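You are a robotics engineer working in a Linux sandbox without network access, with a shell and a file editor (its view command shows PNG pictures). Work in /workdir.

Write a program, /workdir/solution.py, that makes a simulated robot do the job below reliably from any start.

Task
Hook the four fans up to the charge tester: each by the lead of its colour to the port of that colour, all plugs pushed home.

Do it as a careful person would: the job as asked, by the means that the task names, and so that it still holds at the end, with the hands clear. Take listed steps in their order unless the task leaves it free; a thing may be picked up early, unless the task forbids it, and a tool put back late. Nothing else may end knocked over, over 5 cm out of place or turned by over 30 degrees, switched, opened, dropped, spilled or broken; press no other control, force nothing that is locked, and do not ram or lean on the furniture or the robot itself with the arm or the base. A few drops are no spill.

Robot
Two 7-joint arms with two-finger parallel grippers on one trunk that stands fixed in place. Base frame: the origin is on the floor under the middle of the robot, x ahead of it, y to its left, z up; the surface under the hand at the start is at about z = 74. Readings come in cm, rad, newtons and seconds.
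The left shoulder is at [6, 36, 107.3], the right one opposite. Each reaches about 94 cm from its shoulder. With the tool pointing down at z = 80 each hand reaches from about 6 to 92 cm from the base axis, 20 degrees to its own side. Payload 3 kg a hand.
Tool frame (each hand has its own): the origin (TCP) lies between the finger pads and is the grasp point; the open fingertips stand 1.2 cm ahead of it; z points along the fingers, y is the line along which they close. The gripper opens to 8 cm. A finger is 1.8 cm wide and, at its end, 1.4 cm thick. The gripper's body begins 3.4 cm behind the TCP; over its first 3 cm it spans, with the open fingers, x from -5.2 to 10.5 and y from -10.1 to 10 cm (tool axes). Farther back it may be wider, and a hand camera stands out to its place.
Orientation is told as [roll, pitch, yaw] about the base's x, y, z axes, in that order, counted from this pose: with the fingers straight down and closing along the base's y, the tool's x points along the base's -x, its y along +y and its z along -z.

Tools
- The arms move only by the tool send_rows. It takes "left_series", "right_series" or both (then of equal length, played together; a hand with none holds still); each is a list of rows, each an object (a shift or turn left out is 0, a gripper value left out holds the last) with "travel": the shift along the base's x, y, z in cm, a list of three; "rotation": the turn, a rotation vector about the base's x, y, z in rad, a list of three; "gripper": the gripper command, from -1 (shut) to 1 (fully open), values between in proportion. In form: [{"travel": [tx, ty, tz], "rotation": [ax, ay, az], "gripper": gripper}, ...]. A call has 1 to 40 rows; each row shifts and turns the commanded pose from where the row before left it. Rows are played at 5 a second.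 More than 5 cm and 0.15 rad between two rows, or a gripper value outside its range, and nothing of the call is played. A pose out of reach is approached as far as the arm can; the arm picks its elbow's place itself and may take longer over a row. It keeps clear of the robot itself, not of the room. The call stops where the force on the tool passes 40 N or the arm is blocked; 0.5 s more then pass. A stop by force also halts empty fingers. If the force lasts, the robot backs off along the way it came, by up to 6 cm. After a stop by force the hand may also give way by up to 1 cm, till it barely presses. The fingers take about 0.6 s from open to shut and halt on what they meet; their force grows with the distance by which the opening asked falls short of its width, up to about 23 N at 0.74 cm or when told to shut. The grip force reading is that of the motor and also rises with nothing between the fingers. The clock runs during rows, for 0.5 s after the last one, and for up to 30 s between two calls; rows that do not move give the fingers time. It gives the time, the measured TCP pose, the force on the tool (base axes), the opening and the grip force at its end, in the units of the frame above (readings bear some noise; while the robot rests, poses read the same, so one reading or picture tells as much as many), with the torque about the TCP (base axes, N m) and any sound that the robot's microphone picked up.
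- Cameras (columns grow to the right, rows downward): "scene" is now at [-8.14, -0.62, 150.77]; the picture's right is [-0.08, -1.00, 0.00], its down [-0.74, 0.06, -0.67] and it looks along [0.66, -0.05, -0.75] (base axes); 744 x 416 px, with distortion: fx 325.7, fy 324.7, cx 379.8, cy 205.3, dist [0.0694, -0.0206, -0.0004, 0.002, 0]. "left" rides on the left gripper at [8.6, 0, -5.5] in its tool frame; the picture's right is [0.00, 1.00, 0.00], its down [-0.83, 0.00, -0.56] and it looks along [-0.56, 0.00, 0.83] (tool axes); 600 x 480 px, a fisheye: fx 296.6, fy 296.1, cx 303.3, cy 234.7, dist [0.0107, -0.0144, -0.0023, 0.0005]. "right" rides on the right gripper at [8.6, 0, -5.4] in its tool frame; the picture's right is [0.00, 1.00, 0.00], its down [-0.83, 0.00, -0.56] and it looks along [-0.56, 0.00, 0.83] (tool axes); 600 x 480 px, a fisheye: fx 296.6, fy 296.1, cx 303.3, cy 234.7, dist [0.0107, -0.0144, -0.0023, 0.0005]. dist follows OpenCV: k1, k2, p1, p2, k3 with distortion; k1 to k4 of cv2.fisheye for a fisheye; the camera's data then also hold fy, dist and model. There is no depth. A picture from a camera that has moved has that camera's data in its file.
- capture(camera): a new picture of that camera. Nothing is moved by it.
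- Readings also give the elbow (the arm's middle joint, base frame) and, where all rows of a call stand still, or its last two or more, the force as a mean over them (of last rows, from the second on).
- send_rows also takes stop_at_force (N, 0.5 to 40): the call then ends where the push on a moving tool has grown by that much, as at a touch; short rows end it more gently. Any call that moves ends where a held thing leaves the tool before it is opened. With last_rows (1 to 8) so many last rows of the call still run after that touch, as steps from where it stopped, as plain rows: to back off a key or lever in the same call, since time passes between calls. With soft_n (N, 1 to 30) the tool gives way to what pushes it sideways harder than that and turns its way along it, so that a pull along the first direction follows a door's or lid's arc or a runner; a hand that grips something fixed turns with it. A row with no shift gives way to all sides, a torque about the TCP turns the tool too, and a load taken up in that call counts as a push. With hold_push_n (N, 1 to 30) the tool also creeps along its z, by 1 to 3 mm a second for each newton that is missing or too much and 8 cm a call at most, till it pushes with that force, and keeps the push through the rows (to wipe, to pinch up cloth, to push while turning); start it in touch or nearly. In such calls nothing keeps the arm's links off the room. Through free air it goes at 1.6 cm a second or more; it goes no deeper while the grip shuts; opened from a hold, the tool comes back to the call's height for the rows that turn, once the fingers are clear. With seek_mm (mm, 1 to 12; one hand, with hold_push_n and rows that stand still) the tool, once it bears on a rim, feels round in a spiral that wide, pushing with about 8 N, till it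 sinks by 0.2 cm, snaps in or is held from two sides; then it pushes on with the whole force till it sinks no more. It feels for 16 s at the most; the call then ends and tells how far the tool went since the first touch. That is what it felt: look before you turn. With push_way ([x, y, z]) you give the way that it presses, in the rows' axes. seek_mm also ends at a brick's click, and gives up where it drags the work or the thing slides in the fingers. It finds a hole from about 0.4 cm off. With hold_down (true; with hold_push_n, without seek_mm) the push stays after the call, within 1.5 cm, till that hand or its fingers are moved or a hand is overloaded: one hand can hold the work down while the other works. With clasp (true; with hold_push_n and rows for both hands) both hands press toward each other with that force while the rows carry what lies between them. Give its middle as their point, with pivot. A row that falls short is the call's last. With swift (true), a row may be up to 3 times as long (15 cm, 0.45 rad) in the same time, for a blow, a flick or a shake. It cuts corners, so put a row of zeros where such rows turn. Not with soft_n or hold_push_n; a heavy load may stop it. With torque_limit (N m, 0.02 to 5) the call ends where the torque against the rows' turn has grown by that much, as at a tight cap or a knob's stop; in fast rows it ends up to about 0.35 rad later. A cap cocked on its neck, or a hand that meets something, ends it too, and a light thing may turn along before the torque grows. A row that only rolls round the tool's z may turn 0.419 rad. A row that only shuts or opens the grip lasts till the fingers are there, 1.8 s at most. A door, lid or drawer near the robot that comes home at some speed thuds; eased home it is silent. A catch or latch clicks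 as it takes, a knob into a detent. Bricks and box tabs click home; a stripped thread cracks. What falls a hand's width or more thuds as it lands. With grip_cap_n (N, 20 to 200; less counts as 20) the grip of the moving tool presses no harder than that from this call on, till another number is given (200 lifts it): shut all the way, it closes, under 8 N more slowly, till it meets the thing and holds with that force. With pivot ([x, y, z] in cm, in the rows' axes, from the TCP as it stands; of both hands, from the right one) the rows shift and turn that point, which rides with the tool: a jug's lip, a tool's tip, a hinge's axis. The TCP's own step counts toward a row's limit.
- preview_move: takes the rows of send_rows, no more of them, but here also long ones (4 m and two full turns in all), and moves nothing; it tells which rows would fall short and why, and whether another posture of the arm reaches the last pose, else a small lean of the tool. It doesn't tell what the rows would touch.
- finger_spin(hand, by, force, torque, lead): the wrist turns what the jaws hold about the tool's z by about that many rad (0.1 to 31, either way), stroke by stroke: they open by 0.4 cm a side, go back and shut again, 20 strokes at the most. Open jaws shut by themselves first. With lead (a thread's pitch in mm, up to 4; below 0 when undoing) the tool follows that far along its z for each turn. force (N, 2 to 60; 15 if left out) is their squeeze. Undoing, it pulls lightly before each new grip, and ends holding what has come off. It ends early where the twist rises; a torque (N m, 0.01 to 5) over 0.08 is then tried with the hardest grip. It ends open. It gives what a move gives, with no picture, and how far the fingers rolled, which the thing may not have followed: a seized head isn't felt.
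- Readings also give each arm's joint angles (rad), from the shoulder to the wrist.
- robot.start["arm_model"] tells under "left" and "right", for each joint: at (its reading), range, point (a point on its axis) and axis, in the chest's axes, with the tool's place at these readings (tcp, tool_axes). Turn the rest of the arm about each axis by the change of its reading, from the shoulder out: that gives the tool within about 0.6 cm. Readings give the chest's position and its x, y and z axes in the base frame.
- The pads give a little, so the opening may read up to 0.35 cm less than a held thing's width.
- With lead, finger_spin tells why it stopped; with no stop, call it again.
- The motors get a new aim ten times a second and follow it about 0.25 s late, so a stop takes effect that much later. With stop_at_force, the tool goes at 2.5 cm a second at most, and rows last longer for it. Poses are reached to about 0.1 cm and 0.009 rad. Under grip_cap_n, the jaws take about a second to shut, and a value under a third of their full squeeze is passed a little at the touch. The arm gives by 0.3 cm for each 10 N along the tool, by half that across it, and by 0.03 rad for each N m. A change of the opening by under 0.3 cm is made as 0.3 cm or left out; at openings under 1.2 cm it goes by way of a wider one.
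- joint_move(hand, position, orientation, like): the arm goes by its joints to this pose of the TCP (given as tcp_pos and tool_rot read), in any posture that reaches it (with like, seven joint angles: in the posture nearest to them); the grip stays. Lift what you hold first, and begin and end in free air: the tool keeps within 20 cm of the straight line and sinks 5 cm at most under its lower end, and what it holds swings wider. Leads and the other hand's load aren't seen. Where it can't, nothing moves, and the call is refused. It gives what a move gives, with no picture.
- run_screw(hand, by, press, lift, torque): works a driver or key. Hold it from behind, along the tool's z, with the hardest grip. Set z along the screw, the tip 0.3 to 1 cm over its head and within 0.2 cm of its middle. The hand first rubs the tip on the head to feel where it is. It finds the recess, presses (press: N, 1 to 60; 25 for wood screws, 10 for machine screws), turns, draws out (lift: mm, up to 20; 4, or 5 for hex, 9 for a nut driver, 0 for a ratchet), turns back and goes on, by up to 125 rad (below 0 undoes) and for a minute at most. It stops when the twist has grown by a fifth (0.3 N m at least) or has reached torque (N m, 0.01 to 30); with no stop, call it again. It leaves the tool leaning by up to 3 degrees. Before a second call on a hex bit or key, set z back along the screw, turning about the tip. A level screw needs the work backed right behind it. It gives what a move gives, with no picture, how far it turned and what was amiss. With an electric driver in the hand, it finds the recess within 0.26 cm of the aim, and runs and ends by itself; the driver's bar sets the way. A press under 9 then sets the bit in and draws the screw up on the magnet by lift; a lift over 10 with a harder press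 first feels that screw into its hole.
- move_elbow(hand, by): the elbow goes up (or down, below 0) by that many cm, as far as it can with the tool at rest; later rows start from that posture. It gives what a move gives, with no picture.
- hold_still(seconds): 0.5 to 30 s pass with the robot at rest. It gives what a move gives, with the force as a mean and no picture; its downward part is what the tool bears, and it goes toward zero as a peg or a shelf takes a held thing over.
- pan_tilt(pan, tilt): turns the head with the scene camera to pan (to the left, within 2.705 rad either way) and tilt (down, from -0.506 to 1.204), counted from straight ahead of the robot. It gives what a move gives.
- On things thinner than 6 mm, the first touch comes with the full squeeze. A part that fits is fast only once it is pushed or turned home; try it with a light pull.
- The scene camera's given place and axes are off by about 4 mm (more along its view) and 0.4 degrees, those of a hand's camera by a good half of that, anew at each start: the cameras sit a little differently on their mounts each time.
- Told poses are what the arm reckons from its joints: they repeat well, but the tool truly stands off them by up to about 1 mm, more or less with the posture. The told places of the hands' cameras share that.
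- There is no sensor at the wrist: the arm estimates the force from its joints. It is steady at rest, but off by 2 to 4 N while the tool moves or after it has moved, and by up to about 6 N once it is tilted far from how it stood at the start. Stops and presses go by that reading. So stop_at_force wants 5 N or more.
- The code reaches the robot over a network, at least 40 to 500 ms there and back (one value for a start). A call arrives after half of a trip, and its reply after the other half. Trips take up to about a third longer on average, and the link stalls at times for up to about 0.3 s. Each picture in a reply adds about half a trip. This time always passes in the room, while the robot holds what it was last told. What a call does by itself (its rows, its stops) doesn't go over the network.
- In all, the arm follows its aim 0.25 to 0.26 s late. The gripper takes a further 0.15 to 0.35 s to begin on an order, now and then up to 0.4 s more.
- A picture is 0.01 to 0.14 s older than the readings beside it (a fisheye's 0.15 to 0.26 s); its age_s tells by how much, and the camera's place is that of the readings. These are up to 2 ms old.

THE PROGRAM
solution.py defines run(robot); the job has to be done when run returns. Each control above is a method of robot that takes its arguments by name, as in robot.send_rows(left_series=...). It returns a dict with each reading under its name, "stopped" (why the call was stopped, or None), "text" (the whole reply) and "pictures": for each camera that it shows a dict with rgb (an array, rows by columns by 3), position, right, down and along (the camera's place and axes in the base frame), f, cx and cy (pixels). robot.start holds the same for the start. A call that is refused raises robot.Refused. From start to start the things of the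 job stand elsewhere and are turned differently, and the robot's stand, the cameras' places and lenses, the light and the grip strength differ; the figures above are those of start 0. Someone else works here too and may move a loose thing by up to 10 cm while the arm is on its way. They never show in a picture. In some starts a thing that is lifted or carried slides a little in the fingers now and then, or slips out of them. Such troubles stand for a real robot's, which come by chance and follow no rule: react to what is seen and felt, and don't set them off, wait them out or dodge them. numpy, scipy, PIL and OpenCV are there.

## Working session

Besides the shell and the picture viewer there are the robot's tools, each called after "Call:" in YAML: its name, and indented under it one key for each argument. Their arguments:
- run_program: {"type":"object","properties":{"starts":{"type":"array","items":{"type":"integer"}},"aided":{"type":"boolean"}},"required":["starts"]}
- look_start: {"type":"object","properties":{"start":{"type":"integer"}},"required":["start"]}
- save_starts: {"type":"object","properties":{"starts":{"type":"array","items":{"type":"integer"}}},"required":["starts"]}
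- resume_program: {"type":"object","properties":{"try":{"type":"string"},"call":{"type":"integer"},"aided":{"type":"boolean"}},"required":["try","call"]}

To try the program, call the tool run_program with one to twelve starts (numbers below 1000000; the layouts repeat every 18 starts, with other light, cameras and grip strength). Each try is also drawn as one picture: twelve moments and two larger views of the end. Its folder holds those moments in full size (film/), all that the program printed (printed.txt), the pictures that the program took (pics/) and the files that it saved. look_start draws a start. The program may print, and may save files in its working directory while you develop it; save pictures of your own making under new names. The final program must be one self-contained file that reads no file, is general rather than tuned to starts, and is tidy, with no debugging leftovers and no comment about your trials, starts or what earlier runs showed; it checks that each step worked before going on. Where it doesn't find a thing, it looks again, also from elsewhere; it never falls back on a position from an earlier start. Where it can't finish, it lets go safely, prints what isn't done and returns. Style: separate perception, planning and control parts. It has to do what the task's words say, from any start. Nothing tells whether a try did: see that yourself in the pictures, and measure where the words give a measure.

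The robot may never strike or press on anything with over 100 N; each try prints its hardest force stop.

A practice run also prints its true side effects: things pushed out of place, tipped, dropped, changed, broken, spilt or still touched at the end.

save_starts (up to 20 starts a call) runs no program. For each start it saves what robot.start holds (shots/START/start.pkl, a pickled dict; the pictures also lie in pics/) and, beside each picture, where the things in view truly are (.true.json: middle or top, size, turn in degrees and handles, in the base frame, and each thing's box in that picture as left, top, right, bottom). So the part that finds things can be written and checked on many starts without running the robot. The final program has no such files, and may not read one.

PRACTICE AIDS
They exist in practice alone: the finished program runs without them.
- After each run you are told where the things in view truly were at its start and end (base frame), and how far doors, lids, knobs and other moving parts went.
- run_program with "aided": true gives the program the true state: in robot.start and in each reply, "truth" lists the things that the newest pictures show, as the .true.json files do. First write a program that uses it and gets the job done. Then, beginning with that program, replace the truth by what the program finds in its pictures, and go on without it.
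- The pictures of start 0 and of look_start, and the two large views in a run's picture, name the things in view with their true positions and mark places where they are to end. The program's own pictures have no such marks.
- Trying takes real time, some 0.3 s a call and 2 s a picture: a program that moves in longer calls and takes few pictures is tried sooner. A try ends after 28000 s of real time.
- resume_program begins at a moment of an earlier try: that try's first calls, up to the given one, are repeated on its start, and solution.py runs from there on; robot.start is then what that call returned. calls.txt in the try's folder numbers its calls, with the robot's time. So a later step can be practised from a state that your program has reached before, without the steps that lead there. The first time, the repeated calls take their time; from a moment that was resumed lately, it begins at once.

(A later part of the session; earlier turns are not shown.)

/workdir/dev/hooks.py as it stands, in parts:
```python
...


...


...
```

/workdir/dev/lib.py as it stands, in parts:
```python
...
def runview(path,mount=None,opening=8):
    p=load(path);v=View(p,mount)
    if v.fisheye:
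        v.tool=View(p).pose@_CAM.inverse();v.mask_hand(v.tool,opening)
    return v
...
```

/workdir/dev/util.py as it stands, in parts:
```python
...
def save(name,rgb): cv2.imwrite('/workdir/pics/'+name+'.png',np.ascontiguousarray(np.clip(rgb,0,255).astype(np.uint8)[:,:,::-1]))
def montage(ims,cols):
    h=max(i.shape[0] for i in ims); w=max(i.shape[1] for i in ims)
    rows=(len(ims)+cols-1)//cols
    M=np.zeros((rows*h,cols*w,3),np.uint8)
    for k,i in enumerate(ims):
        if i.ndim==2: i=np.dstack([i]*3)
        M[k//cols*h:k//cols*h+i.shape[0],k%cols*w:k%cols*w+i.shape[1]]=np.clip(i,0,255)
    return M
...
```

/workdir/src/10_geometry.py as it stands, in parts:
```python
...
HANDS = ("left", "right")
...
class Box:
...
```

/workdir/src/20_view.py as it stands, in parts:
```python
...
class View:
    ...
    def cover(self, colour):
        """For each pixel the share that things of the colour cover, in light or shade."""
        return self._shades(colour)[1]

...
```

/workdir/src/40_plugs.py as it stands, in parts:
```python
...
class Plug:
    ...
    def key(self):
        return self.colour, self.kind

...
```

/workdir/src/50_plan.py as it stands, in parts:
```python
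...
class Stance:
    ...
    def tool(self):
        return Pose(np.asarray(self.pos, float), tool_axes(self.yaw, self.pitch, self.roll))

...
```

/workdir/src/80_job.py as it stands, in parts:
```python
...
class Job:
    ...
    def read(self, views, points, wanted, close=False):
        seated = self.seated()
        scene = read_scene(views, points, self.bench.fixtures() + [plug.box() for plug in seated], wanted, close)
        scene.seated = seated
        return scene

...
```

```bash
    seated: list = field(default_factory=list)
    cords: dict = field(default_factory=dict)
    _others: dict = field(default_factory=dict)

    def room(self, points, colour):
        """How far each point lies from the nearest lead of another colour."""
        if colour not in self._others:
            others = np.vstack([[[1e3, 1e3, 0]]] + [c for name, c in self.cords.items() if name != colour])
            self._others[colour] = cKDTree(others[:, :2])
        return self._others[colour].query(np.asarray(points)[..., :2])[0]

    def updated(self, near, plug, radius):
        """This scene with the plug, and the leads round it, as a nearer view shows them."""
        def within(points):
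            return np.linalg.norm(points - plug.pose.pos, axis=-1) < radius
        cords = {colour: np.vstack([old[~within(old)], near.cords[colour][within(near.cords[colour])]])
                 for colour, old in self.cords.items()}
        return Scene([plug] + [other for other in self.plugs if other.key != plug.key], self.seated, cords)
''')
E
cat > dev/hooks.py <<'E'


# ---- development hooks ----
import builtins, pickle, base64
DEV = {"calls": 0, "truth": {}, "log": []}
RESUME = None
np.set_printoptions(precision=3, suppress=True, linewidth=220)


def print(*a):
    line = " ".join(str(x) for x in a)
    with open("log.txt", "a") as f:
        f.write(line + "\n")
    if not line.startswith((" ", "(", "MOVE", "STATE")):
        builtins.print(f"[{DEV['calls']}]", line)


def dev_sent(arms, series):
    DEV["calls"] += 1
    r = arms.readings
    for h in series:
        print("     #%d" % DEV["calls"], r["time"], h[0], r[h + "_tcp_pos"], r[h + "_tool_rot"], "F", r[h + "_wrist_force"], r[h + "_opening"], r[h + "_grasp_force"], *[l[:130] for l in r["text"].splitlines() if l.startswith(("heard", "the ", "stop", "row"))])


def dev_looked(arms, hand, reply):
    DEV["calls"] += 1
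    print("     #%d look" % DEV["calls"], hand, arms.opening(hand))
    for t in reply.get("truth", []):
        DEV["truth"][t["name"]] = t


def dev_plug(tag, plug):
    t = DEV["truth"].get(f"{plug.kind} {plug.colour} plug")
    extra = ""
    if t:
        extra = f"true-est {plug.pose.inner(t['centre']).round(2)} dyaw {math.degrees(wrap(math.radians(t['yaw'] + 90) - plug.pose.heading)):.0f} tilt {t['tilt']} z {t['foot_top_z']}"
    print("  ", tag, plug.key, plug.pose.pos.round(1), f"{math.degrees(plug.pose.heading):.0f} rise {math.degrees(math.asin(plug.pose.axes[2, 0])):.0f}", "EDGE" * plug.on_edge, f"{plug.misfit:.3f}", extra)


def dev_scene(job, scene):
    for p in scene.plugs:
        dev_plug("seen", p)
    lost = set(job.bench.sockets) - job.home - {p.key for p in scene.plugs}
    if lost:
        print("   unseen", lost)


def dev_trace(job, hand):
    if TRACE:
        DEV["calls"] += 1
        r = job.arms.robot.capture(camera="scene")
        print("     #%d scene" % DEV["calls"], [(t["name"], t["centre"], t["yaw"], t["tilt"]) for t in r.get("truth", []) if "plug" in t["name"] and (t["centre"][2] > 78 or abs(t["tilt"] - 90) > 10)])


def dev_state(job):
    b = job.bench
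    flat = lambda p: (p.pos.tolist(), p.heading)
    print("STATE", DEV["calls"], repr(dict(frame=flat(b.frame), sockets={k: flat(s) for k, s in b.sockets.items()}, home=sorted(job.home), failures=dict(job.failures), calls=DEV["calls"], mounts={h: None if m is None else m.tolist() for h, m in job.arms.mounts.items()})))


def dev_bench(state):
    pose = lambda f: Pose(np.array(f[0]), turned(f[1]))
    return Bench(pose(state["frame"]), {k: pose(s) for k, s in state["sockets"].items()})


def dev_resume(job):
    if RESUME is None:
        return False
    job.bench = dev_bench(RESUME)
    job.home = set(RESUME["home"])
    job.failures.update(RESUME["failures"])
    job.arms.mounts = {h: None if m is None else np.array(m) for h, m in RESUME["mounts"].items()}
    DEV["calls"] = RESUME["calls"]
    return True


TRACE = False
E
cat > dev/build.py <<'E'
#!/usr/bin/env python3
"""build.py [final] [trace] [resume=RUN:CALL] [extra=file]"""
import sys,glob,re,subprocess
src=''.join(open(f).read() for f in sorted(glob.glob('/workdir/src/*.py')))
a=sys.argv[1:]
if 'final' in a:
    src=''.join(l.replace('#FINAL ','') for l in src.splitlines(True) if not l.rstrip().endswith('# DEV'))
else:
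    src+=open('/workdir/dev/hooks.py').read()
    if 'trace' in a: src+='TRACE = True\n'
    for x in a:
        if x.startswith('resume='):
            run,call=x[7:].split(':')
            log=glob.glob(f'/workdir/runs/{run}/**/log.txt',recursive=True)[0]
            src+='RESUME = '+[l for l in open(log) if l.startswith(f'STATE {call} ')][0].split(' ',2)[2]
        if x.startswith('extra='): src+=open(x[6:]).read()
open('/workdir/solution.py','w').write(src);compile(src,'solution.py','exec')
print(len(src.splitlines()),'lines');subprocess.run('date')
E
chmod +x dev/build.py; dev/build.py trace
cat > dev/t_plan.py <<'E'
from lib import *
import time
for s in (13,10,2):
    run=f'../runs/007_start{s}';M=runmounts(run)
    fs=[f for f in sorted(glob.glob(run+'/pics/*.png')) if '/000_' not in f][:2]
    vs=[runview(f,M['left' if 'left' in f else 'right']) for f in fs]
    b=find_bench(handviews(start(s))+vs)
    tb=b.table=find_table(vs,b.frame);print(b.frame.pos,tb.low,tb.high)
    sc=read_scene(vs,sheet(b.frame.shifted(0.55*UP),(tb.low[0],15),(tb.low[1],tb.high[1]),0.15),b.fixtures(),set(b.sockets))
    for p in sc.plugs:
        t0=time.time();ms=plan_moves(p,sc,b,collections.Counter())
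        print(p.key,b.frame.inner(p.pose.pos).round(1),round(time.time()-t0,2),[(m.grasp.hand,m.grasp.style,m.grasp.stance.pitch,round(float(m.cost),1),bool(m.lay) and b.frame.inner(m.lay[7].pos).round(),m.rest and b.frame.inner(m.rest.pos).round()) for m in ms[:2]])
    next_move(sc,b,collections.Counter())
E
cd dev; python3 t_plan.py
```

```text
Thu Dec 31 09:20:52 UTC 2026
1444 lines
[ 62.6 -12.   74. ] (np.float64(-34.00000000000009), np.float64(-60.39999999999972), -50) (50, np.float64(60.400000000001995), 50)
('pink', 'wide') [-17.9  36.4   0.5] 0.15 [('left', 'ahead', 0.0, 0.2, array([-18.,  34.,  53.]), None), ('left', 'ahead', -0.25, 1.2, array([-18.,  35.,  53.]), None)]
('pink', 'narrow') [-16.2 -14.7   0.5] 0.06 [('right', 'ahead', 0.0, 7.2, False, array([-21., -28.,   2.])), ('right', 'ahead', 0.25, 7.7, False, array([-21., -28.,   2.]))]
('yellow', 'narrow') [-1.6 22.9  0.5] 0.08 [('left', 'lengthwise', 0.25, 11.2, False, array([-9., 35.,  2.])), ('left', 'lengthwise', -0.25, 11.2, False, array([-9., 35.,  2.]))]
('yellow', 'wide') [ -3.  -28.4   0.5] 0.07 [('right', 'lengthwise', -0.25, 5.2, False, array([-14., -28.,   2.])), ('right', 'lengthwise', 0.25, 5.2, False, array([-14., -28.,   2.]))]
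('green', 'narrow') [-24.7 -18.2   0.5] 0.04 [('right', 'ahead', -0.25, 8.4, False, array([-24., -32.,   2.])), ('right', 'ahead', 0.0, 8.4, False, array([-24., -32.,   2.]))]
('green', 'wide') [-26.2  33.    0.5] 0.24 [('left', 'ahead', 0.25, 2.8, array([-18.,  45.,  53.]), None), ('left', 'ahead', -0.25, 3.9, array([-20.,  38.,  53.]), None)]
('blue', 'narrow') [-15.9  27.    0.5] 0.07 [('left', 'ahead', 0.0, 10.1, False, array([-19.,  40.,   2.])), ('right', 'ahead', 0.0, 10.5, False, array([-19.,  40.,   2.]))]
('blue', 'wide') [-19.8 -23.2   0.5] 0.12 [('right', 'ahead', 0.0, 0.1, array([-18., -34.,  53.]), None), ('right', 'ahead', -0.25, 0.6, array([-18., -35.,  53.]), None)]
   options [(('pink', 'wide'), 0.2, 0.2), (('pink', 'narrow'), 7.2, 7.2), (('yellow', 'narrow'), 11.2, 13.4), (('yellow', 'wide'), 5.2, 7.4), (('green', 'narrow'), 8.4, 8.4), (('green', 'wide'), 2.8, 2.8), (('blue', 'narrow'), 10.1, 16.1), (('blue', 'wide'), 0.1, 6.1)]
[77.4 -2.  74. ] (np.float64(-34.00000000000009), np.float64(-60.39999999999972), -50) (50, np.float64(60.400000000001995), 50)
('pink', 'narrow') [-15.8 -19.5   0.5] 0.07 [('right', 'lengthwise', 0.0, 11.9, False, array([-22., -32.,   2.])), ('right', 'lengthwise', 0.0, 11.9, False, array([-22., -32.,   2.]))]
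('pink', 'wide') [-15.9  31.6   0.5] 0.08 [('left', 'lengthwise', 0.0, 5.1, False, array([-20.,  36.,   2.])), ('left', 'lengthwise', 0.0, 5.1, False, array([-20.,  36.,   2.]))]
('yellow', 'narrow') [-12.5  30.5   0.5] 0.06 [('left', 'lengthwise', 0.0, 9.6, False, array([-20.,  42.,   2.])), ('left', 'lengthwise', 0.0, 9.6, False, array([-20.,  42.,   2.]))]
('yellow', 'wide') [-13.4 -20.7   0.5] 0.08 [('right', 'lengthwise', 0.0, 5.0, False, array([-14., -36.,   2.])), ('right', 'lengthwise', 0.0, 5.0, False, array([-14., -36.,   2.]))]
('green', 'wide') [-28.9  25.7   0.5] 0.11 [('left', 'ahead', 0.0, 0.8, array([-18.,  45.,  53.]), None), ('left', 'ahead', -0.25, 1.0, array([-18.,  45.,  53.]), None)]
('green', 'narrow') [-28.6 -25.4   0.5] 0.03 [('right', 'ahead', 0.0, 7.3, False, array([-25., -38.,   2.])), ('right', 'ahead', -0.25, 7.8, False, array([-25., -38.,   2.]))]
('blue', 'narrow') [-21.1  24.7   0.5] 0.05 [('left', 'ahead', 0.0, 7.0, False, array([-22.,  38.,   2.])), ('left', 'ahead', 0.25, 7.5, False, array([-22.,  39.,   2.]))]
('blue', 'wide') [-18.5 -26.4   0.5] 0.09 [('right', 'ahead', -0.25, 0.7, array([-18., -35.,  53.]), None), ('right', 'ahead', 0.0, 1.8, array([-18., -34.,  53.]), None)]
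   options [(('pink', 'narrow'), 11.9, 11.9), (('pink', 'wide'), 5.1, 5.1), (('yellow', 'narrow'), 9.6, 9.6), (('yellow', 'wide'), 5.0, 5.0), (('green', 'wide'), 0.8, 0.8), (('green', 'narrow'), 7.3, 7.3), (('blue', 'narrow'), 7.0, 15.3), (('blue', 'wide'), 0.7, 8.9)]
[ 72.579 -12.097  74.   ] (np.float64(-34.40000000000009), np.float64(-60.79999999999972), -50) (50, np.float64(60.00000000000199), 50)
('pink', 'narrow') [-14.6 -19.4   0.5] 0.07 [('right', 'lengthwise', 0.0, 9.9, False, array([-17., -33.,   2.])), ('right', 'ahead', 0.0, 10.4, False, array([-17., -33.,   2.]))]
('pink', 'wide') [-14.3  30.2   0.5] 0.13 [('left', 'ahead', -0.25, 2.9, array([-18.,  35.,  53.]), None)]
('yellow', 'narrow') [-5.4 33.9  0.5] 0.04 [('left', 'lengthwise', 0.25, 10.7, False, array([-14.,  46.,   2.])), ('left', 'lengthwise', -0.25, 10.7, False, array([-14.,  46.,   2.]))]
('yellow', 'wide') [ -5.7 -17.4   0.5] 0.1 [('right', 'lengthwise', 0.0, 5.1, False, array([-18., -30.,   2.])), ('right', 'lengthwise', -0.25, 5.6, False, array([-18., -30.,   2.]))]
('green', 'narrow') [-29.  -20.9   0.5] 0.04 [('right', 'ahead', 0.0, 7.4, False, array([-25., -34.,   2.])), ('right', 'ahead', -0.25, 7.9, False, array([-25., -34.,   2.]))]
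('green', 'wide') [-27.3  30.3   0.5] 0.19 [('left', 'ahead', 0.0, 1.0, array([-18.,  45.,  53.]), None), ('left', 'ahead', -0.25, 1.2, array([-18.,  45.,  53.]), None)]
('blue', 'narrow') [-19.4  18.1   0.5] 0.06 [('right', 'ahead', 0.0, 7.3, False, array([-21.,  32.,   2.])), ('right', 'ahead', -0.25, 7.8, False, array([-21.,  31.,   2.]))]
('blue', 'wide') [ -8.3 -31.4   0.5] 0.09 [('right', 'lengthwise', 0.0, 4.4, False, array([-14., -32.,   2.])), ('right', 'lengthwise', -0.25, 4.9, False, array([-14., -32.,   2.]))]
   options [(('pink', 'narrow'), 9.9, 9.9), (('pink', 'wide'), 2.9, 2.9), (('yellow', 'narrow'), 10.7, 10.7), (('yellow', 'wide'), 5.1, 5.1), (('green', 'narrow'), 7.4, 7.4), (('green', 'wide'), 1.0, 1.0), (('blue', 'narrow'), 7.3, 7.3), (('blue', 'wide'), 4.4, 4.4)]
```

Call:
run_program:
  starts: [13,0]
  aided: true

```text
start 13: the program crashed; ended at 47 s after 24 calls; force stops 0; side effects: none; picture: runs/010_start13/film.png
truly, at the start (base frame, cm): pink lead middle [45.8, -1.2, 74.2]; wide pink plug middle [44.9, 24.4, 74.5], turned 1.0 degrees; narrow pink plug middle [46.5, -26.6, 74.5], turned 179.0 degrees; green lead middle [37.3, -4.6, 74.2]; wide green plug middle [36.6, 21.0, 74.5], turned 2.0 degrees; narrow green plug middle [38.0, -30.1, 74.5], turned -178.0 degrees; yellow lead middle [60.4, -14.7, 74.2]; wide yellow plug middle [59.6, -40.3, 74.5], turned 178.0 degrees; narrow yellow plug middle [61.1, 10.8, 74.5], turned -2.0 degrees; blue lead middle [42.4, -9.7, 74.3]; wide blue plug middle [42.8, -35.2, 74.5], turned 180.0 degrees; narrow blue plug middle [46.7, 14.9, 74.7], turned -22.0 degrees
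truly, at the end (base frame, cm): pink lead middle [45.8, -1.2, 74.2]; wide pink plug middle [44.9, 24.4, 74.5], turned 1.0 degrees; narrow pink plug middle [46.5, -26.6, 74.5], turned 179.0 degrees; green lead middle [37.3, -4.6, 74.2]; wide green plug middle [36.6, 21.0, 74.5], turned 2.0 degrees; narrow green plug middle [38.0, -30.1, 74.5], turned -178.0 degrees; yellow lead middle [60.4, -14.7, 74.2]; wide yellow plug middle [59.6, -40.3, 74.5], turned 178.0 degrees; narrow yellow plug middle [61.1, 10.8, 74.5], turned -2.0 degrees; blue lead middle [42.4, -9.7, 74.3]; wide blue plug middle [42.8, -35.2, 74.5], turned 180.0 degrees; narrow blue plug middle [46.7, 14.9, 74.7], turned -22.0 degrees
Traceback (most recent call last):
  File "solution.py", line 1362, in run
    job.hook_up()
    ~~~~~~~~~~~^^
  File "solution.py", line 1343, in hook_up
    dev_scene(self, scene)  # DEV
    ~~~~~~~~~^^^^^^^^^^^^^
  File "solution.py", line 1408, in dev_scene
    dev_plug("seen", p)
    ~~~~~~~~^^^^^^^^^^^
  File "solution.py", line 1403, in dev_plug
    print("  ", tag, plug.key, plug.pose.pos.round(1), f"{math.degrees(plug.pose.heading):.0f} rise {math.degrees(math.asin(plug.pose.axes[2, 0])):.0f}", "EDGE" * plug.on_edge, f"{plug.misfit:.3f}", extra)
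                                                                                                                                                          ~~~~~~~^~~~~~~~~~~~~~
TypeError: can't multiply sequence by non-int of type 'numpy.bool'

start 0: the program crashed; ended at 38 s after 24 calls; force stops 0; side effects: none; picture: runs/010_start0/film.png
truly, at the start (base frame, cm): pink lead middle [57.3, -20.5, 74.3]; wide pink plug middle [63.2, 4.4, 74.6], turned -14.0 degrees; narrow pink plug middle [51.5, -45.3, 74.5], turned 164.0 degrees; green lead middle [42.8, -19.5, 74.2]; wide green plug middle [39.7, 5.9, 74.5], turned 7.0 degrees; narrow green plug middle [45.8, -44.8, 74.5], turned -173.0 degrees; yellow lead middle [61.2, 3.4, 74.2]; wide yellow plug middle [66.9, -21.5, 74.5], turned -167.0 degrees; narrow yellow plug middle [55.5, 28.2, 74.5], turned 13.0 degrees; blue lead middle [47.8, -13.0, 74.2]; wide blue plug middle [51.1, -38.4, 74.5], turned -175.0 degrees; narrow blue plug middle [44.1, 12.2, 74.5], turned 8.0 degrees
truly, at the end (base frame, cm): pink lead middle [57.3, -20.5, 74.3]; wide pink plug middle [63.2, 4.4, 74.6], turned -14.0 degrees; narrow pink plug middle [51.5, -45.3, 74.5], turned 164.0 degrees; green lead middle [42.8, -19.5, 74.2]; wide green plug middle [39.7, 5.9, 74.5], turned 7.0 degrees; narrow green plug middle [45.8, -44.8, 74.5], turned -173.0 degrees; yellow lead middle [61.2, 3.4, 74.2]; wide yellow plug middle [66.9, -21.5, 74.5], turned -167.0 degrees; narrow yellow plug middle [55.5, 28.2, 74.5], turned 13.0 degrees; blue lead middle [47.8, -13.0, 74.2]; wide blue plug middle [51.1, -38.4, 74.5], turned -175.0 degrees; narrow blue plug middle [44.1, 12.2, 74.5], turned 8.0 degrees
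Traceback (most recent call last):
  File "solution.py", line 1362, in run
    job.hook_up()
    ~~~~~~~~~~~^^
  File "solution.py", line 1343, in hook_up
    dev_scene(self, scene)  # DEV
    ~~~~~~~~~^^^^^^^^^^^^^
  File "solution.py", line 1408, in dev_scene
    dev_plug("seen", p)
    ~~~~~~~~^^^^^^^^^^^
  File "solution.py", line 1403, in dev_plug
    print("  ", tag, plug.key, plug.pose.pos.round(1), f"{math.degrees(plug.pose.heading):.0f} rise {math.degrees(math.asin(plug.pose.axes[2, 0])):.0f}", "EDGE" * plug.on_edge, f"{plug.misfit:.3f}", extra)
                                                                                                                                                          ~~~~~~~^~~~~~~~~~~~~~
TypeError: can't multiply sequence by non-int of type 'numpy.bool'
```

```bash
cd /workdir; sed -i 's/"EDGE" \* plug.on_edge/"EDGE" if plug.on_edge else ""/' dev/hooks.py; dev/build.py trace; ls runs/010_start13; cut -c1-250 runs/010_start13/log.txt; tail -5 runs/010_start13/calls.txt | cut -c1-200; python3 -m pyflakes solution.py
```

```text
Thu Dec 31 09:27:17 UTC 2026
1444 lines
calls.txt
film
film.png
log.txt
pics
printed.txt
solution.py
     #1 3.1 l [58.68, 18.02, 111.44] [0.0, -0.101, 0.0] F [-1.0, 0.7, -0.3] 7.99 0.1
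     #1 3.1 r [58.65, -17.96, 111.5] [-0.002, -0.105, -0.002] F [-1.6, 0.8, 0.1] 7.99 0.1
     #2 look left 7.99
     #3 look right 7.99
     #4 10.7 r [42.08, -50.06, 112.02] [0.003, -0.002, 0.007] F [-0.1, 1.1, -0.1] 7.99 0.1
     #5 13.8 l [58.16, 19.43, 85.22] [0.0, -0.374, 0.037] F [-0.8, -1.1, -0.6] 7.99 0.1
     #6 look left 7.99
     #7 16.8 l [58.13, 7.07, 85.19] [0.0, -0.374, 0.037] F [-2.2, -1.0, 1.4] 7.99 0.1
     #8 look left 7.99
     #9 19.8 l [58.36, -4.45, 85.21] [0.002, -0.374, 0.037] F [-0.9, -0.3, 0.0] 7.99 0.1
     #10 look left 7.99
     #11 22.5 l [58.49, -10.38, 85.23] [0.0, -0.372, 0.028] F [-1.8, 0.8, 1.3] 7.99 0.0
     #12 look left 7.99
     #13 28.0 l [42.08, 50.05, 112.01] [-0.007, -0.007, 0.0] F [-1.6, 1.4, 1.0] 7.99 0.1
     #14 32.4 r [58.61, -14.44, 85.22] [0.002, -0.37, 0.032] F [-0.2, -0.9, 0.3] 7.99 0.0
     #15 look right 7.99
     #16 35.1 r [58.88, -20.38, 85.23] [0.0, -0.378, 0.034] F [-0.3, -0.4, -0.1] 7.99 0.0
     #17 look right 7.99
     #18 38.0 r [58.3, -31.35, 85.32] [0.0, -0.372, 0.035] F [0.4, -0.2, -0.6] 7.99 0.0
     #19 look right 7.99
     #20 41.2 r [58.19, -43.69, 85.18] [0.0, -0.372, 0.033] F [-0.6, 1.2, -0.7] 7.99 0.0
     #21 look right 7.99
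('blue', 'narrow') 2 [ 62.33 -43.53  77.6 ] 0.1
('blue', 'wide') 4 [62.37 -9.4  77.52] 0.7
('green', 'narrow') 3 [62.16  7.54 77.59] 0.3
('green', 'wide') 4 [62.27 -4.19 77.55] 1.0
('pink', 'narrow') 2 [62.11 19.51 77.6 ] 0.1
('pink', 'wide') 5 [ 62.35 -14.62  77.54] 0.7
('yellow', 'narrow') 3 [ 62.36 -31.53  77.58] 0.3
('yellow', 'wide') 5 [ 62.35 -19.82  77.55] 0.6
STATE 21 {'frame': ([62.33541722295215, -12.004936031339241, 74.0], 0.004563004807129501), 'sockets': {('yellow', 'wide'): ([62.352235379928985, -19.8221318741662, 77.54985488993637], 0.004563004807129501), ('yellow', 'narrow'): ([62.35783374485716, 
     #22 45.8 l [48.17, 11.95, 105.8] [0.004, 0.232, 0.005] F [-1.2, 0.5, 1.3] 7.99 0.1
     #22 45.8 r [48.43, -36.15, 105.85] [-0.002, 0.222, 0.009] F [-0.6, -0.8, -0.3] 7.99 0.1
     #23 look left 7.99
     #24 look right 7.99
20 41.2 s send_rows
21 41.5 s capture
22 45.8 s send_rows
23 46.2 s capture
24 46.9 s capture
python3.13: No module named pyflakes
```

Call:
run_program:
  starts: [13,0]
  aided: true

```text
start 13: the program ran to its end; ended at 1474 s after 688 calls; force stops 0; side effects: none; picture: runs/011_start13/film.png
truly, at the start (base frame, cm): pink lead middle [45.8, -1.2, 74.2]; wide pink plug middle [44.9, 24.4, 74.5], turned 1.0 degrees; narrow pink plug middle [46.5, -26.6, 74.5], turned 179.0 degrees; green lead middle [37.3, -4.6, 74.2]; wide green plug middle [36.6, 21.0, 74.5], turned 2.0 degrees; narrow green plug middle [38.0, -30.1, 74.5], turned -178.0 degrees; yellow lead middle [60.4, -14.7, 74.2]; wide yellow plug middle [59.6, -40.3, 74.5], turned 178.0 degrees; narrow yellow plug middle [61.1, 10.8, 74.5], turned -2.0 degrees; blue lead middle [42.4, -9.7, 74.3]; wide blue plug middle [42.8,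 -35.2, 74.5], turned 180.0 degrees; narrow blue plug middle [46.7, 14.9, 74.7], turned -22.0 degrees
truly, at the end (base frame, cm): pink lead middle [45.4, -0.5, 74.2]; wide pink plug middle [44.7, 25.1, 74.5], turned 1.0 degrees; narrow pink plug middle [46.4, -26.0, 74.5], turned -176.0 degrees; green lead middle [43.1, 10.4, 74.4]; wide green plug middle [48.0, -14.3, 74.8], turned -158.0 degrees; narrow green plug middle [43.7, 35.7, 74.5], turned -9.0 degrees; yellow lead middle [35.7, -19.1, 74.4]; wide yellow plug middle [36.2, 5.8, 74.8], turned -16.0 degrees; narrow yellow plug middle [38.9, -44.3, 74.5], turned -173.0 degrees; blue lead middle [41.1, -28.9, 74.4]; wide blue plug middle [48.9, -8.0, 74.9], turned -56.0 degrees; narrow blue plug middle [44.5, -52.9, 74.5], turned -176.0 degrees
[32] The wide pink plug needs another go: it slipped out of the fingers.
[52] The wide green plug needs another go: it doesn't show between the fingers.
[73] The wide green plug needs another go: it doesn't show between the fingers.
[94] The wide green plug needs another go: it doesn't show between the fingers.
[106] The wide green plug needs another go: the fingers closed to 1.82 cm.
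[119] The wide green plug needs another go: the hand was held up on its way.
[157] The wide yellow plug needs another go: it doesn't show between the fingers.
[178] The wide yellow plug needs another go: it doesn't show between the fingers.
[199] The wide yellow plug needs another go: it doesn't show between the fingers.
[236] The wide blue plug needs another go: it doesn't show between the fingers.
[688] Not done; plugs not home: wide pink, narrow pink, wide yellow, narrow yellow, wide green, narrow green, wide blue, narrow blue.

start 0: the program ran to its end; ended at 1191 s after 667 calls; force stops 0; side effects: none; picture: runs/011_start0/film.png
truly, at the start (base frame, cm): pink lead middle [57.3, -20.5, 74.3]; wide pink plug middle [63.2, 4.4, 74.6], turned -14.0 degrees; narrow pink plug middle [51.5, -45.3, 74.5], turned 164.0 degrees; green lead middle [42.8, -19.5, 74.2]; wide green plug middle [39.7, 5.9, 74.5], turned 7.0 degrees; narrow green plug middle [45.8, -44.8, 74.5], turned -173.0 degrees; yellow lead middle [61.2, 3.4, 74.2]; wide yellow plug middle [66.9, -21.5, 74.5], turned -167.0 degrees; narrow yellow plug middle [55.5, 28.2, 74.5], turned 13.0 degrees; blue lead middle [47.8, -13.0, 74.2]; wide blue plug middle [51.1, -38.4, 74.5], turned -175.0 degrees; narrow blue plug middle [44.1, 12.2, 74.5], turned 8.0 degrees
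truly, at the end (base frame, cm): pink lead middle [57.3, -20.5, 74.3]; wide pink plug middle [63.2, 4.4, 74.6], turned -14.0 degrees; narrow pink plug middle [51.5, -45.3, 74.5], turned 164.0 degrees; green lead middle [42.8, -19.6, 74.2]; wide green plug middle [39.7, 5.8, 74.5], turned 8.0 degrees; narrow green plug middle [45.8, -44.9, 74.5], turned -172.0 degrees; yellow lead middle [61.2, 3.4, 74.2]; wide yellow plug middle [66.9, -21.5, 74.5], turned -167.0 degrees; narrow yellow plug middle [55.5, 28.2, 74.5], turned 13.0 degrees; blue lead middle [44.3, 20.7, 74.4]; wide blue plug middle [41.4, 45.0, 74.7], turned 28.0 degrees; narrow blue plug middle [39.8, -4.0, 74.6], turned 162.0 degrees
[39] The wide blue plug needs another go: it doesn't show between the fingers.
[667] Not done; plugs not home: wide pink, narrow pink, wide yellow, narrow yellow, wide green, narrow green, wide blue, narrow blue.
```

```bash
cd /workdir; sed -n '32,95p' runs/011_start13/log.txt | cut -c1-230; echo; grep -E "^MOVE|^The|hold" runs/011_start0/log.txt | head -20
```

```text
     #22 46.4 l [48.16, 11.96, 105.91] [0.005, 0.223, 0.004] F [-1.4, 0.8, 1.3] 7.99 0.0
     #22 46.4 r [48.35, -36.07, 105.84] [0.0, 0.227, 0.007] F [0.9, -0.6, 1.6] 7.99 0.1
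     #23 look left 7.99
     #24 look right 7.99
   seen ('pink', 'narrow') [ 46.5 -26.7  74.5] -90 rise -0  0.030 true-est [-0.08 -0.01 -0.  ] dyaw -1 tilt 90 z [74.0, 75.0]
   seen ('pink', 'wide') [44.7 24.4 74.5] 92 rise 0  0.018 true-est [ 0.01 -0.16 -0.  ] dyaw -1 tilt 90 z [74.0, 75.0]
   seen ('yellow', 'narrow') [61.1 11.  74.5] 88 rise -0  0.022 true-est [-0.15 -0.04 -0.  ] dyaw 0 tilt 90 z [74.0, 75.0]
   seen ('yellow', 'wide') [ 59.7 -40.4  74.5] -90 rise -0  0.023 true-est [-0.12 -0.06 -0.  ] dyaw -2 tilt 90 z [74.0, 75.0]
   seen ('green', 'narrow') [ 38.  -30.2  74.5] -88 rise -0  0.024 true-est [-0.1  -0.03 -0.  ] dyaw 0 tilt 90 z [74.0, 75.0]
   seen ('green', 'wide') [36.4 21.  74.5] 92 rise 0  0.015 true-est [ 0.02 -0.18 -0.  ] dyaw 0 tilt 90 z [74.0, 75.0]
   seen ('blue', 'narrow') [46.7 15.  74.5] 70 rise -0  0.018 true-est [-0.15 -0.01  0.2 ] dyaw -2 tilt 90 z [74.0, 75.3]
   seen ('blue', 'wide') [ 42.9 -35.2  74.5] -90 rise -0  0.019 true-est [-0.02 -0.06 -0.  ] dyaw -0 tilt 90 z [74.0, 75.0]
   options [(('pink', 'narrow'), 7.3, 7.3), (('pink', 'wide'), 0.3, 0.3), (('yellow', 'narrow'), 11.2, 13.2), (('yellow', 'wide'), 5.2, 7.1), (('green', 'narrow'), 8.3, 8.3), (('green', 'wide'), 2.0, 2.0), (('blue', 'narrow'), 10.
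     #25 52.3 r [41.97, -50.02, 111.97] [0.007, 0.005, 0.002] F [-0.2, -2.6, -0.9] 7.99 0.1
     #26 57.0 l [44.77, 24.09, 84.0] [-0.005, 0.002, 1.602] F [-0.5, 1.1, 0.8] 3.01 0.2
     #27 look left 3.01
   close ('pink', 'wide') [44.9 24.4 74.5] 92 rise 3  0.012 true-est [ 0.02 -0.05 -0.03] dyaw -1 tilt 90 z [74.0, 75.0]
MOVE ('pink', 'wide') left ahead [44.86 24.03 75.33  1.6   0.    0.  ] cost 0.5 lay None
     #28 59.9 l [44.91, 24.03, 77.36] [0.005, 0.002, 1.602] F [-1.5, 0.4, 0.1] 3.01 0.1
     #29 62.2 l [44.86, 23.99, 75.3] [-0.002, -0.003, 1.602] F [-1.6, -0.7, -0.5] 3.01 0.1
     #30 63.6 l [44.86, 23.97, 75.3] [-0.002, -0.003, 1.602] F [-1.5, -1.2, -0.7] 1.6 33.7
     #31 65.4 l [44.81, 24.03, 82.74] [-0.003, -0.003, 1.6] F [-1.7, -0.4, 1.0] 0.0 26.3 stopped in row 6 (left hand): the held thing left the tool; the commanded pose is now the measured one
     #32 scene []
The wide pink plug needs another go: it slipped out of the fingers.
     #33 67.5 l [44.81, 24.03, 82.73] [-0.002, -0.003, 1.602] F [-1.1, 0.5, 0.5] 3.01 0.2
     #34 69.4 l [44.8, 24.07, 85.99] [-0.002, -0.003, 1.602] F [-1.2, -1.3, -0.4] 3.01 0.2
STATE 34 {'frame': ([62.31951391373358, -11.999551500184632, 74.0], 0.003197473750624673), 'sockets': {('yellow', 'wide'): ([62.33309576944233, -19.810707056213815, 77.56346074926468], 0.003197473750624673), ('yellow', 'narrow'): 
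     #35 74.1 l [48.15, 11.87, 105.88] [0.0, 0.224, 0.0] F [-1.3, 0.1, -0.4] 7.97 0.0
     #35 74.1 r [48.26, -36.04, 105.86] [-0.004, 0.222, 0.0] F [-2.0, 0.3, -1.1] 7.99 0.1
     #36 look left 7.97
     #37 look right 7.99
   seen ('pink', 'narrow') [ 46.5 -26.   74.5] -88 rise -0  0.024 true-est [-0.08  0.03 -0.  ] dyaw -1 tilt 90 z [74.0, 75.0]
   seen ('pink', 'wide') [44.6 25.2 74.5] 92 rise 0  0.018 true-est [-0.   -0.14 -0.  ] dyaw -1 tilt 90 z [74.0, 75.0]
   seen ('yellow', 'narrow') [61.1 10.9 74.5] 87 rise -0  0.021 true-est [-0.13 -0.05 -0.  ] dyaw 1 tilt 90 z [74.0, 75.0]
   seen ('yellow', 'wide') [ 59.6 -40.4  74.5] -91 rise -0  0.020 true-est [-0.12 -0.04 -0.  ] dyaw -1 tilt 90 z [74.0, 75.0]
   seen ('green', 'narrow') [ 38.  -30.2  74.5] -89 rise -0  0.019 true-est [-0.08  0.   -0.  ] dyaw 1 tilt 90 z [74.0, 75.0]
   seen ('green', 'wide') [36.4 21.  74.5] 92 rise 0  0.015 true-est [ 0.04 -0.2  -0.  ] dyaw 0 tilt 90 z [74.0, 75.0]
   seen ('blue', 'narrow') [46.9 15.3 74.5] 71 rise -0  0.017 true-est [-0.06 -0.1   0.1 ] dyaw 0 tilt 88 z [74.0, 75.1]
   seen ('blue', 'wide') [ 42.8 -35.2  74.5] -90 rise 0  0.019 true-est [-0.01 -0.04 -0.  ] dyaw -0 tilt 90 z [74.0, 75.0]
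   options [(('pink', 'narrow'), 7.3, 7.3), (('pink', 'wide'), 2.1, 2.1), (('yellow', 'narrow'), 11.2, 13.2), (('yellow', 'wide'), 5.2, 7.1), (('green', 'narrow'), 8.4, 8.4), (('green', 'wide'), 2.1, 2.1), (('blue', 'narrow'), 10.
     #38 80.3 r [42.02, -50.0, 111.99] [0.004, 0.004, 0.0] F [0.3, -0.4, -1.2] 7.99 0.0
     #39 85.1 l [36.43, 20.68, 84.04] [-0.003, 0.002, 1.602] F [-1.7, 0.2, 0.7] 3.01 0.2
     #40 look left 3.01
   close ('green', 'wide') [36.6 21.  74.5] 92 rise 2  0.011 true-est [-0.02 -0.04 -0.02] dyaw 0 tilt 90 z [74.0, 75.0]
MOVE ('green', 'wide') left ahead [36.57 20.67 75.33  1.6   0.    0.  ] cost 1.9 lay None
     #41 88.5 l [36.61, 20.62, 77.35] [0.0, 0.0, 1.602] F [-1.3, -0.5, 0.1] 3.01 0.0
     #42 90.8 l [36.54, 20.69, 75.34] [0.0, 0.0, 1.602] F [-1.0, -0.1, 0.3] 3.01 0.1
     #43 92.3 l [36.53, 20.7, 75.33] [0.0, 0.0, 1.602] F [-1.1, -0.1, 0.3] 1.6 33.6
     #44 94.4 l [36.65, 20.67, 82.97] [0.0, 0.0, 1.602] F [-2.4, 0.1, -0.8] 1.6 33.7
     #45 scene [('wide green plug', [36.7, 20.9, 82.1], 2.0, 90)]
     #46 100.7 l [43.82, 46.78, 126.81] [-0.004, 0.037, 1.606] F [-1.1, 0.5, -0.8] 1.6 33.9
     #47 scene [('wide green plug', [43.8, 47.1, 126.0], 2.0, 91), ('narrow green plug', [45.3, 45.7, 79.3], -180.0, 12)]
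     #48 110.0 l [44.3, 4.11, 99.87] [-0.003, 0.047, -1.564] F [-2.2, -1.4, -0.4] 1.6 33.9
     #49 scene [('wide green plug', [44.3, 3.8, 99.0], -179.0, 94), ('narrow green plug', [43.1, 40.9, 76.0], -1.0, 35)]
     #50 115.0 l [56.61, -4.16, 79.39] [-0.007, 0.037, -0.002] F [-1.4, 0.0, 1.7] 1.6 34.0
     #51 scene [('wide green plug', [56.9, -4.2, 78.5], -90.0, 98)]
     #52 look left 1.6
      hold misfit 0.905 [-0.14 -0.03  0.01] [-0.002 -0.221 -0.003]
The wide green plug needs another go: it doesn't show between the fingers.
     #53 121.8 l [48.28, -4.21, 76.23] [0.0, -0.002, 0.0] F [-1.6, -0.4, 1.1] 1.6 34.2
     #54 123.1 l [48.28, -4.23, 76.24] [0.0, -0.002, -0.002] F [-1.7, -0.4, 1.1] 3.01 0.1
     #55 125.4 l [48.33, -4.18, 85.95] [0.0, -0.002, -0.002] F [-2.8, -0.5, -1.1] 3.01 0.1
STATE 55 {'frame': ([62.31951391373358, -11.999551500184632, 74.0], 0.003197473750624673), 'sockets': {('yellow', 'wide'): ([62.33309576944233, -19.810707056213815, 77.56346074926468], 0.003197473750624673), ('yellow', 'narrow'): 
     #56 128.5 l [48.13, 11.91, 105.81] [0.002, 0.232, 0.007] F [-2.8, 0.3, -0.6] 7.96 0.1

MOVE ('blue', 'wide') right ahead [ 51.02 -38.01  75.7   -1.48   0.     0.  ] cost 3.8 lay None
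      hold misfit 0.698 [-0.19  0.01  0.54] [-0.001 -0.543 -0.   ]
The wide blue plug needs another go: it doesn't show between the fingers.
MOVE ('blue', 'wide') left ahead [53.55 -4.45 75.33  0.02  0.    0.  ] cost 2.6  [50.87 -3.07 75.52  0.07  0.    0.02]
MOVE ('blue', 'wide') left ahead [50.9  -3.08 75.33  0.09  0.    0.  ] cost 2.3  [50.88  0.88 75.52  0.22 -0.01  0.02]
MOVE ('blue', 'wide') left ahead [51.11  0.89 75.33  0.35  0.    0.  ] cost 2.3  [48.93  4.79 75.53  0.5  -0.01  0.02]
MOVE ('blue', 'wide') left ahead [49.03  4.8  75.33  0.58  0.    0.  ] cost 2.2  [48.96  8.75 75.52  0.69 -0.03 -0.01]
MOVE ('blue', 'wide') left ahead [49.05  8.73 75.33  0.77  0.    0.  ] cost 2.2  [49.02 12.7  75.52  0.85 -0.02  0.  ]
MOVE ('blue', 'wide') left ahead [49.14 12.72 75.33  0.93  0.    0.  ] cost 2.2  [49.08 16.69 75.52  1.    0.   -0.  ]
MOVE ('blue', 'wide') left ahead [49.14 16.74 75.33  1.03  0.    0.  ] cost 2.3  [47.14 20.67 75.52  1.15  0.01 -0.  ]
MOVE ('blue', 'wide') left ahead [47.18 20.72 75.33  1.19  0.    0.  ] cost 2.2  [47.18 24.66 75.53  1.23  0.01 -0.  ]
MOVE ('blue', 'wide') left ahead [47.24 24.65 75.33  1.27  0.    0.  ] cost 2.2  [47.21 28.65 75.53  1.3   0.01 -0.  ]
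MOVE ('blue', 'wide') left ahead [47.33 28.76 75.33  1.33  0.    0.  ] cost 2.2  [47.24 32.65 75.53  1.36  0.01 -0.  ]
MOVE ('blue', 'wide') left ahead [47.26 32.73 75.33  1.41  0.    0.  ] cost 2.2  [47.28 36.64 75.52  1.43  0.01 -0.  ]
MOVE ('blue', 'wide') left ahead [47.3  36.76 75.33  1.47  0.    0.  ] cost 2.2  [47.3  40.64 75.52  1.48  0.01 -0.  ]
MOVE ('blue', 'wide') left ahead [47.45 40.74 75.33  1.53  0.    0.  ] cost 2.2  [51.28 40.63 75.52  1.4   0.    0.  ]
MOVE ('blue', 'wide') left ahead [51.38 40.72 75.33  1.43  0.    0.  ] cost 2.2  [51.3  44.63 75.52  1.45  0.01 -0.  ]
MOVE ('blue', 'wide') left ahead [51.4  44.7  75.33  1.48  0.    0.  ] cost 2.3  [47.36 44.64 75.53  1.61  0.   -0.  ]
MOVE ('blue', 'wide') left ahead [47.47 44.8  75.33  1.66  0.    0.  ] cost 2.2  [43.42 44.66 75.53  1.79  0.   -0.  ]
MOVE ('blue', 'wide') left ahead [43.47 44.85 75.33  1.84  0.    0.  ] cost 2.3  [41.46 42.68 75.52  1.93  0.01 -0.  ]
```

View /workdir/runs/011_start13/film.png

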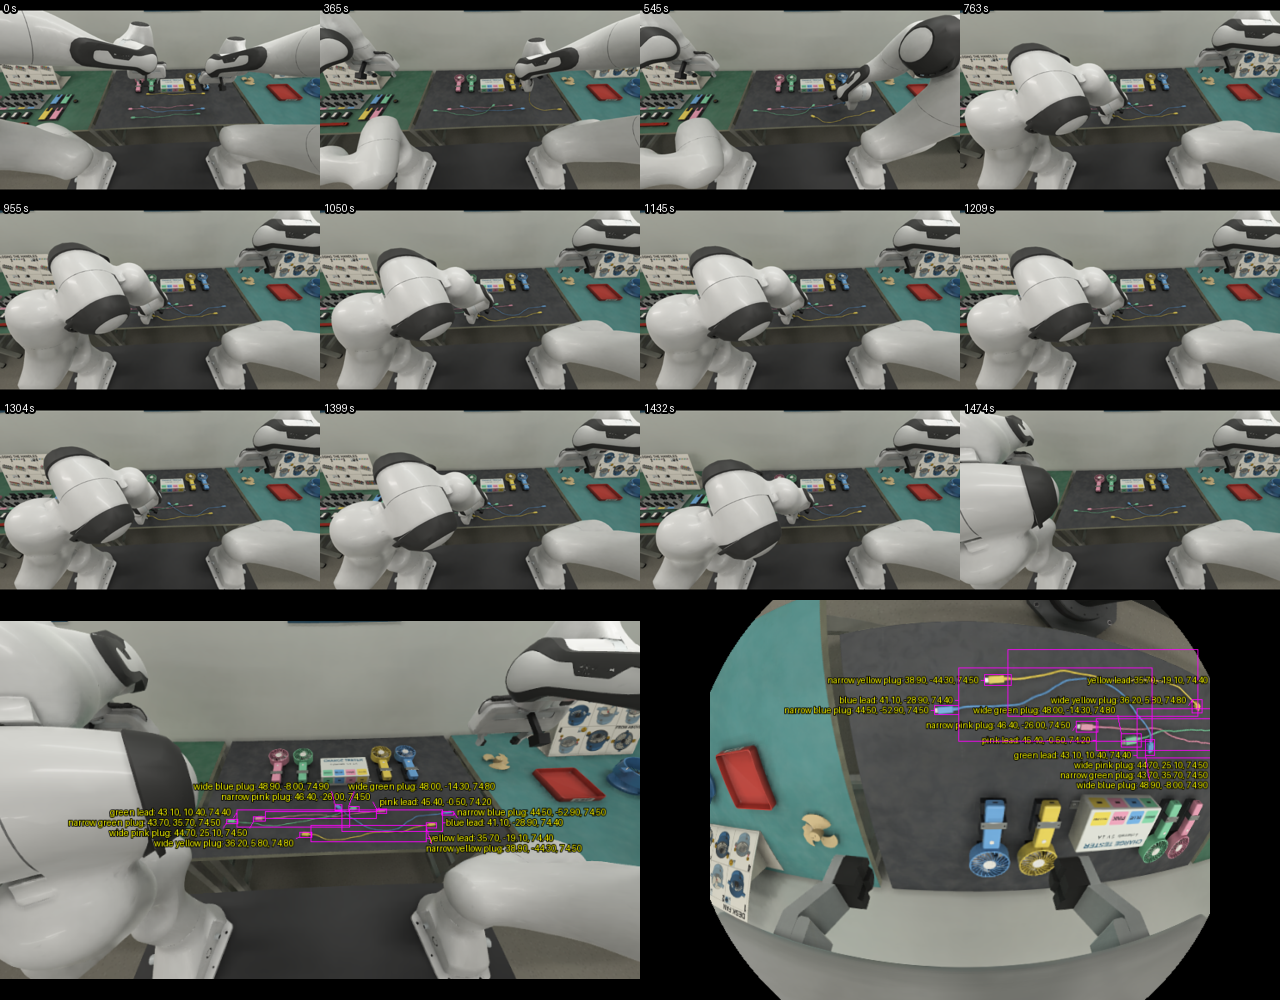

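```bash
cd /workdir/dev; ls ../runs/011_start13/pics | head -60 | tr '\n' ' '; cat >> lib.py <<'E'
import re,ast
exec(open('/workdir/dev/hooks.py').read().split('def dev_bench')[1].split('def dev_resume')[0].join(['def dev_bench','']))
class Run:
    def __init__(s,name):
        s.dir=glob.glob(f'/workdir/runs/{name}')[0];s.lines=open(s.dir+'/log.txt').read().splitlines()
        s.states={int(l.split()[1]):eval(l.split(' ',2)[2]) for l in s.lines if l.startswith('STATE')}
        s.mounts={h:None for h in HANDS}
        if s.states:
            st=next(iter(s.states.values()));s.bench=dev_bench(st);s.mounts={h:np.array(m) for h,m in st['mounts'].items()}
            s.bench.table=Box(s.bench.frame,(-34,-60.4,-50),(50,60.4,50))
        s.looks={int(m[1]):(m[2],float(m[3]),i) for i,l in enumerate(s.lines) for m in [re.match(r'\s+#(\d+) look (\w+) ([\d.]+)',l)] if m}
    def view(s,n):
        h,o,_=s.looks[n];return runview(f'{s.dir}/pics/{n:03d}_{h}',s.mounts[h],o)
    def state(s,n): return s.states[max(k for k in s.states if k<=n)]
    def before(s,i,pat): return next(l for l in s.lines[i::-1] if re.search(pat,l))
    def followed(s,pat): return [n for n,(h,o,i) in s.looks.items() if i+1<len(s.lines) and re.search(pat,s.lines[i+1])]
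E
cat > t_hold.py <<'E'
from lib import *
ims=[]
for name in ('011_start13','011_start0'):
    r=Run(name)
    for n in r.followed('hold misfit'):
        v=r.view(n);i=r.looks[n][2];key=eval(re.search(r"\(.*?\)",r.before(i,'^MOVE'))[0]);print(n,key,r.lines[i-1][:150],v.tool.pos)
        ims+=[v.rgb[60:250,220:390],v.cover(key[0])[60:250,220:390]*255]
save('a',montage(ims,8))
E
python3 t_hold.py
```

```text
000_left.json 000_left.png 000_right.json 000_right.png 000_scene.json 000_scene.png 002_left.json 002_left.png 003_right.json 003_right.png 007_left.json 007_left.png 010_left.json 010_left.png 012_left.json 012_left.png 015_left.json 015_left.png 019_right.json 019_right.png 022_right.json 022_right.png 024_right.json 024_right.png 027_right.json 027_right.png 029_left.json 029_left.png 031_right.json 031_right.png 035_left.json 035_left.png 042_scene.json 042_scene.png 047_left.json 047_left.png 048_right.json 048_right.png 052_left.json 052_left.png 059_scene.json 059_scene.png 062_scene.json 062_scene.png 065_scene.json 065_scene.png 067_scene.json 067_scene.png 068_left.json 068_left.png 075_left.json 075_left.png 076_right.json 076_right.png 080_left.json 080_left.png 086_scene.json 086_scene.png 088_scene.json 088_scene.png 52 ('green', 'wide')      #51 scene [('wide green plug', [56.9, -4.2, 78.5], -90.0, 98)] [36.421 20.701 84.024]Traceback (most recent call last):
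  File "/workdir/dev/t_hold.py", line 6, in <module>
    v=r.view(n);i=r.looks[n][2];key=eval(re.search(r"\(.*?\)",r.before(i,'^MOVE'))[0]);print(n,key,r.lines[i-1][:150],v.tool.pos)
  File "/workdir/dev/lib.py", line 52, in view
    h,o,_=s.looks[n];return runview(f'{s.dir}/pics/{n:03d}_{h}',s.mounts[h],o)
                            ~~~~~~~^^^^^^^^^^^^^^^^^^^^^^^^^^^^^^^^^^^^^^^^^^^
  File "/workdir/dev/lib.py", line 20, in runview
    p=load(path);v=View(p,mount)
  File "/workdir/dev/util.py", line 6, in load
    d=json.load(open(path+'.json')); d['rgb']=cv2.imread(path+'.png')[:,:,::-1].copy(); return d
                ~~~~^^^^^^^^^^^^^^
FileNotFoundError: [Errno 2] No such file or directory: '/workdir/runs/011_start13/pics/073_left.json'
```

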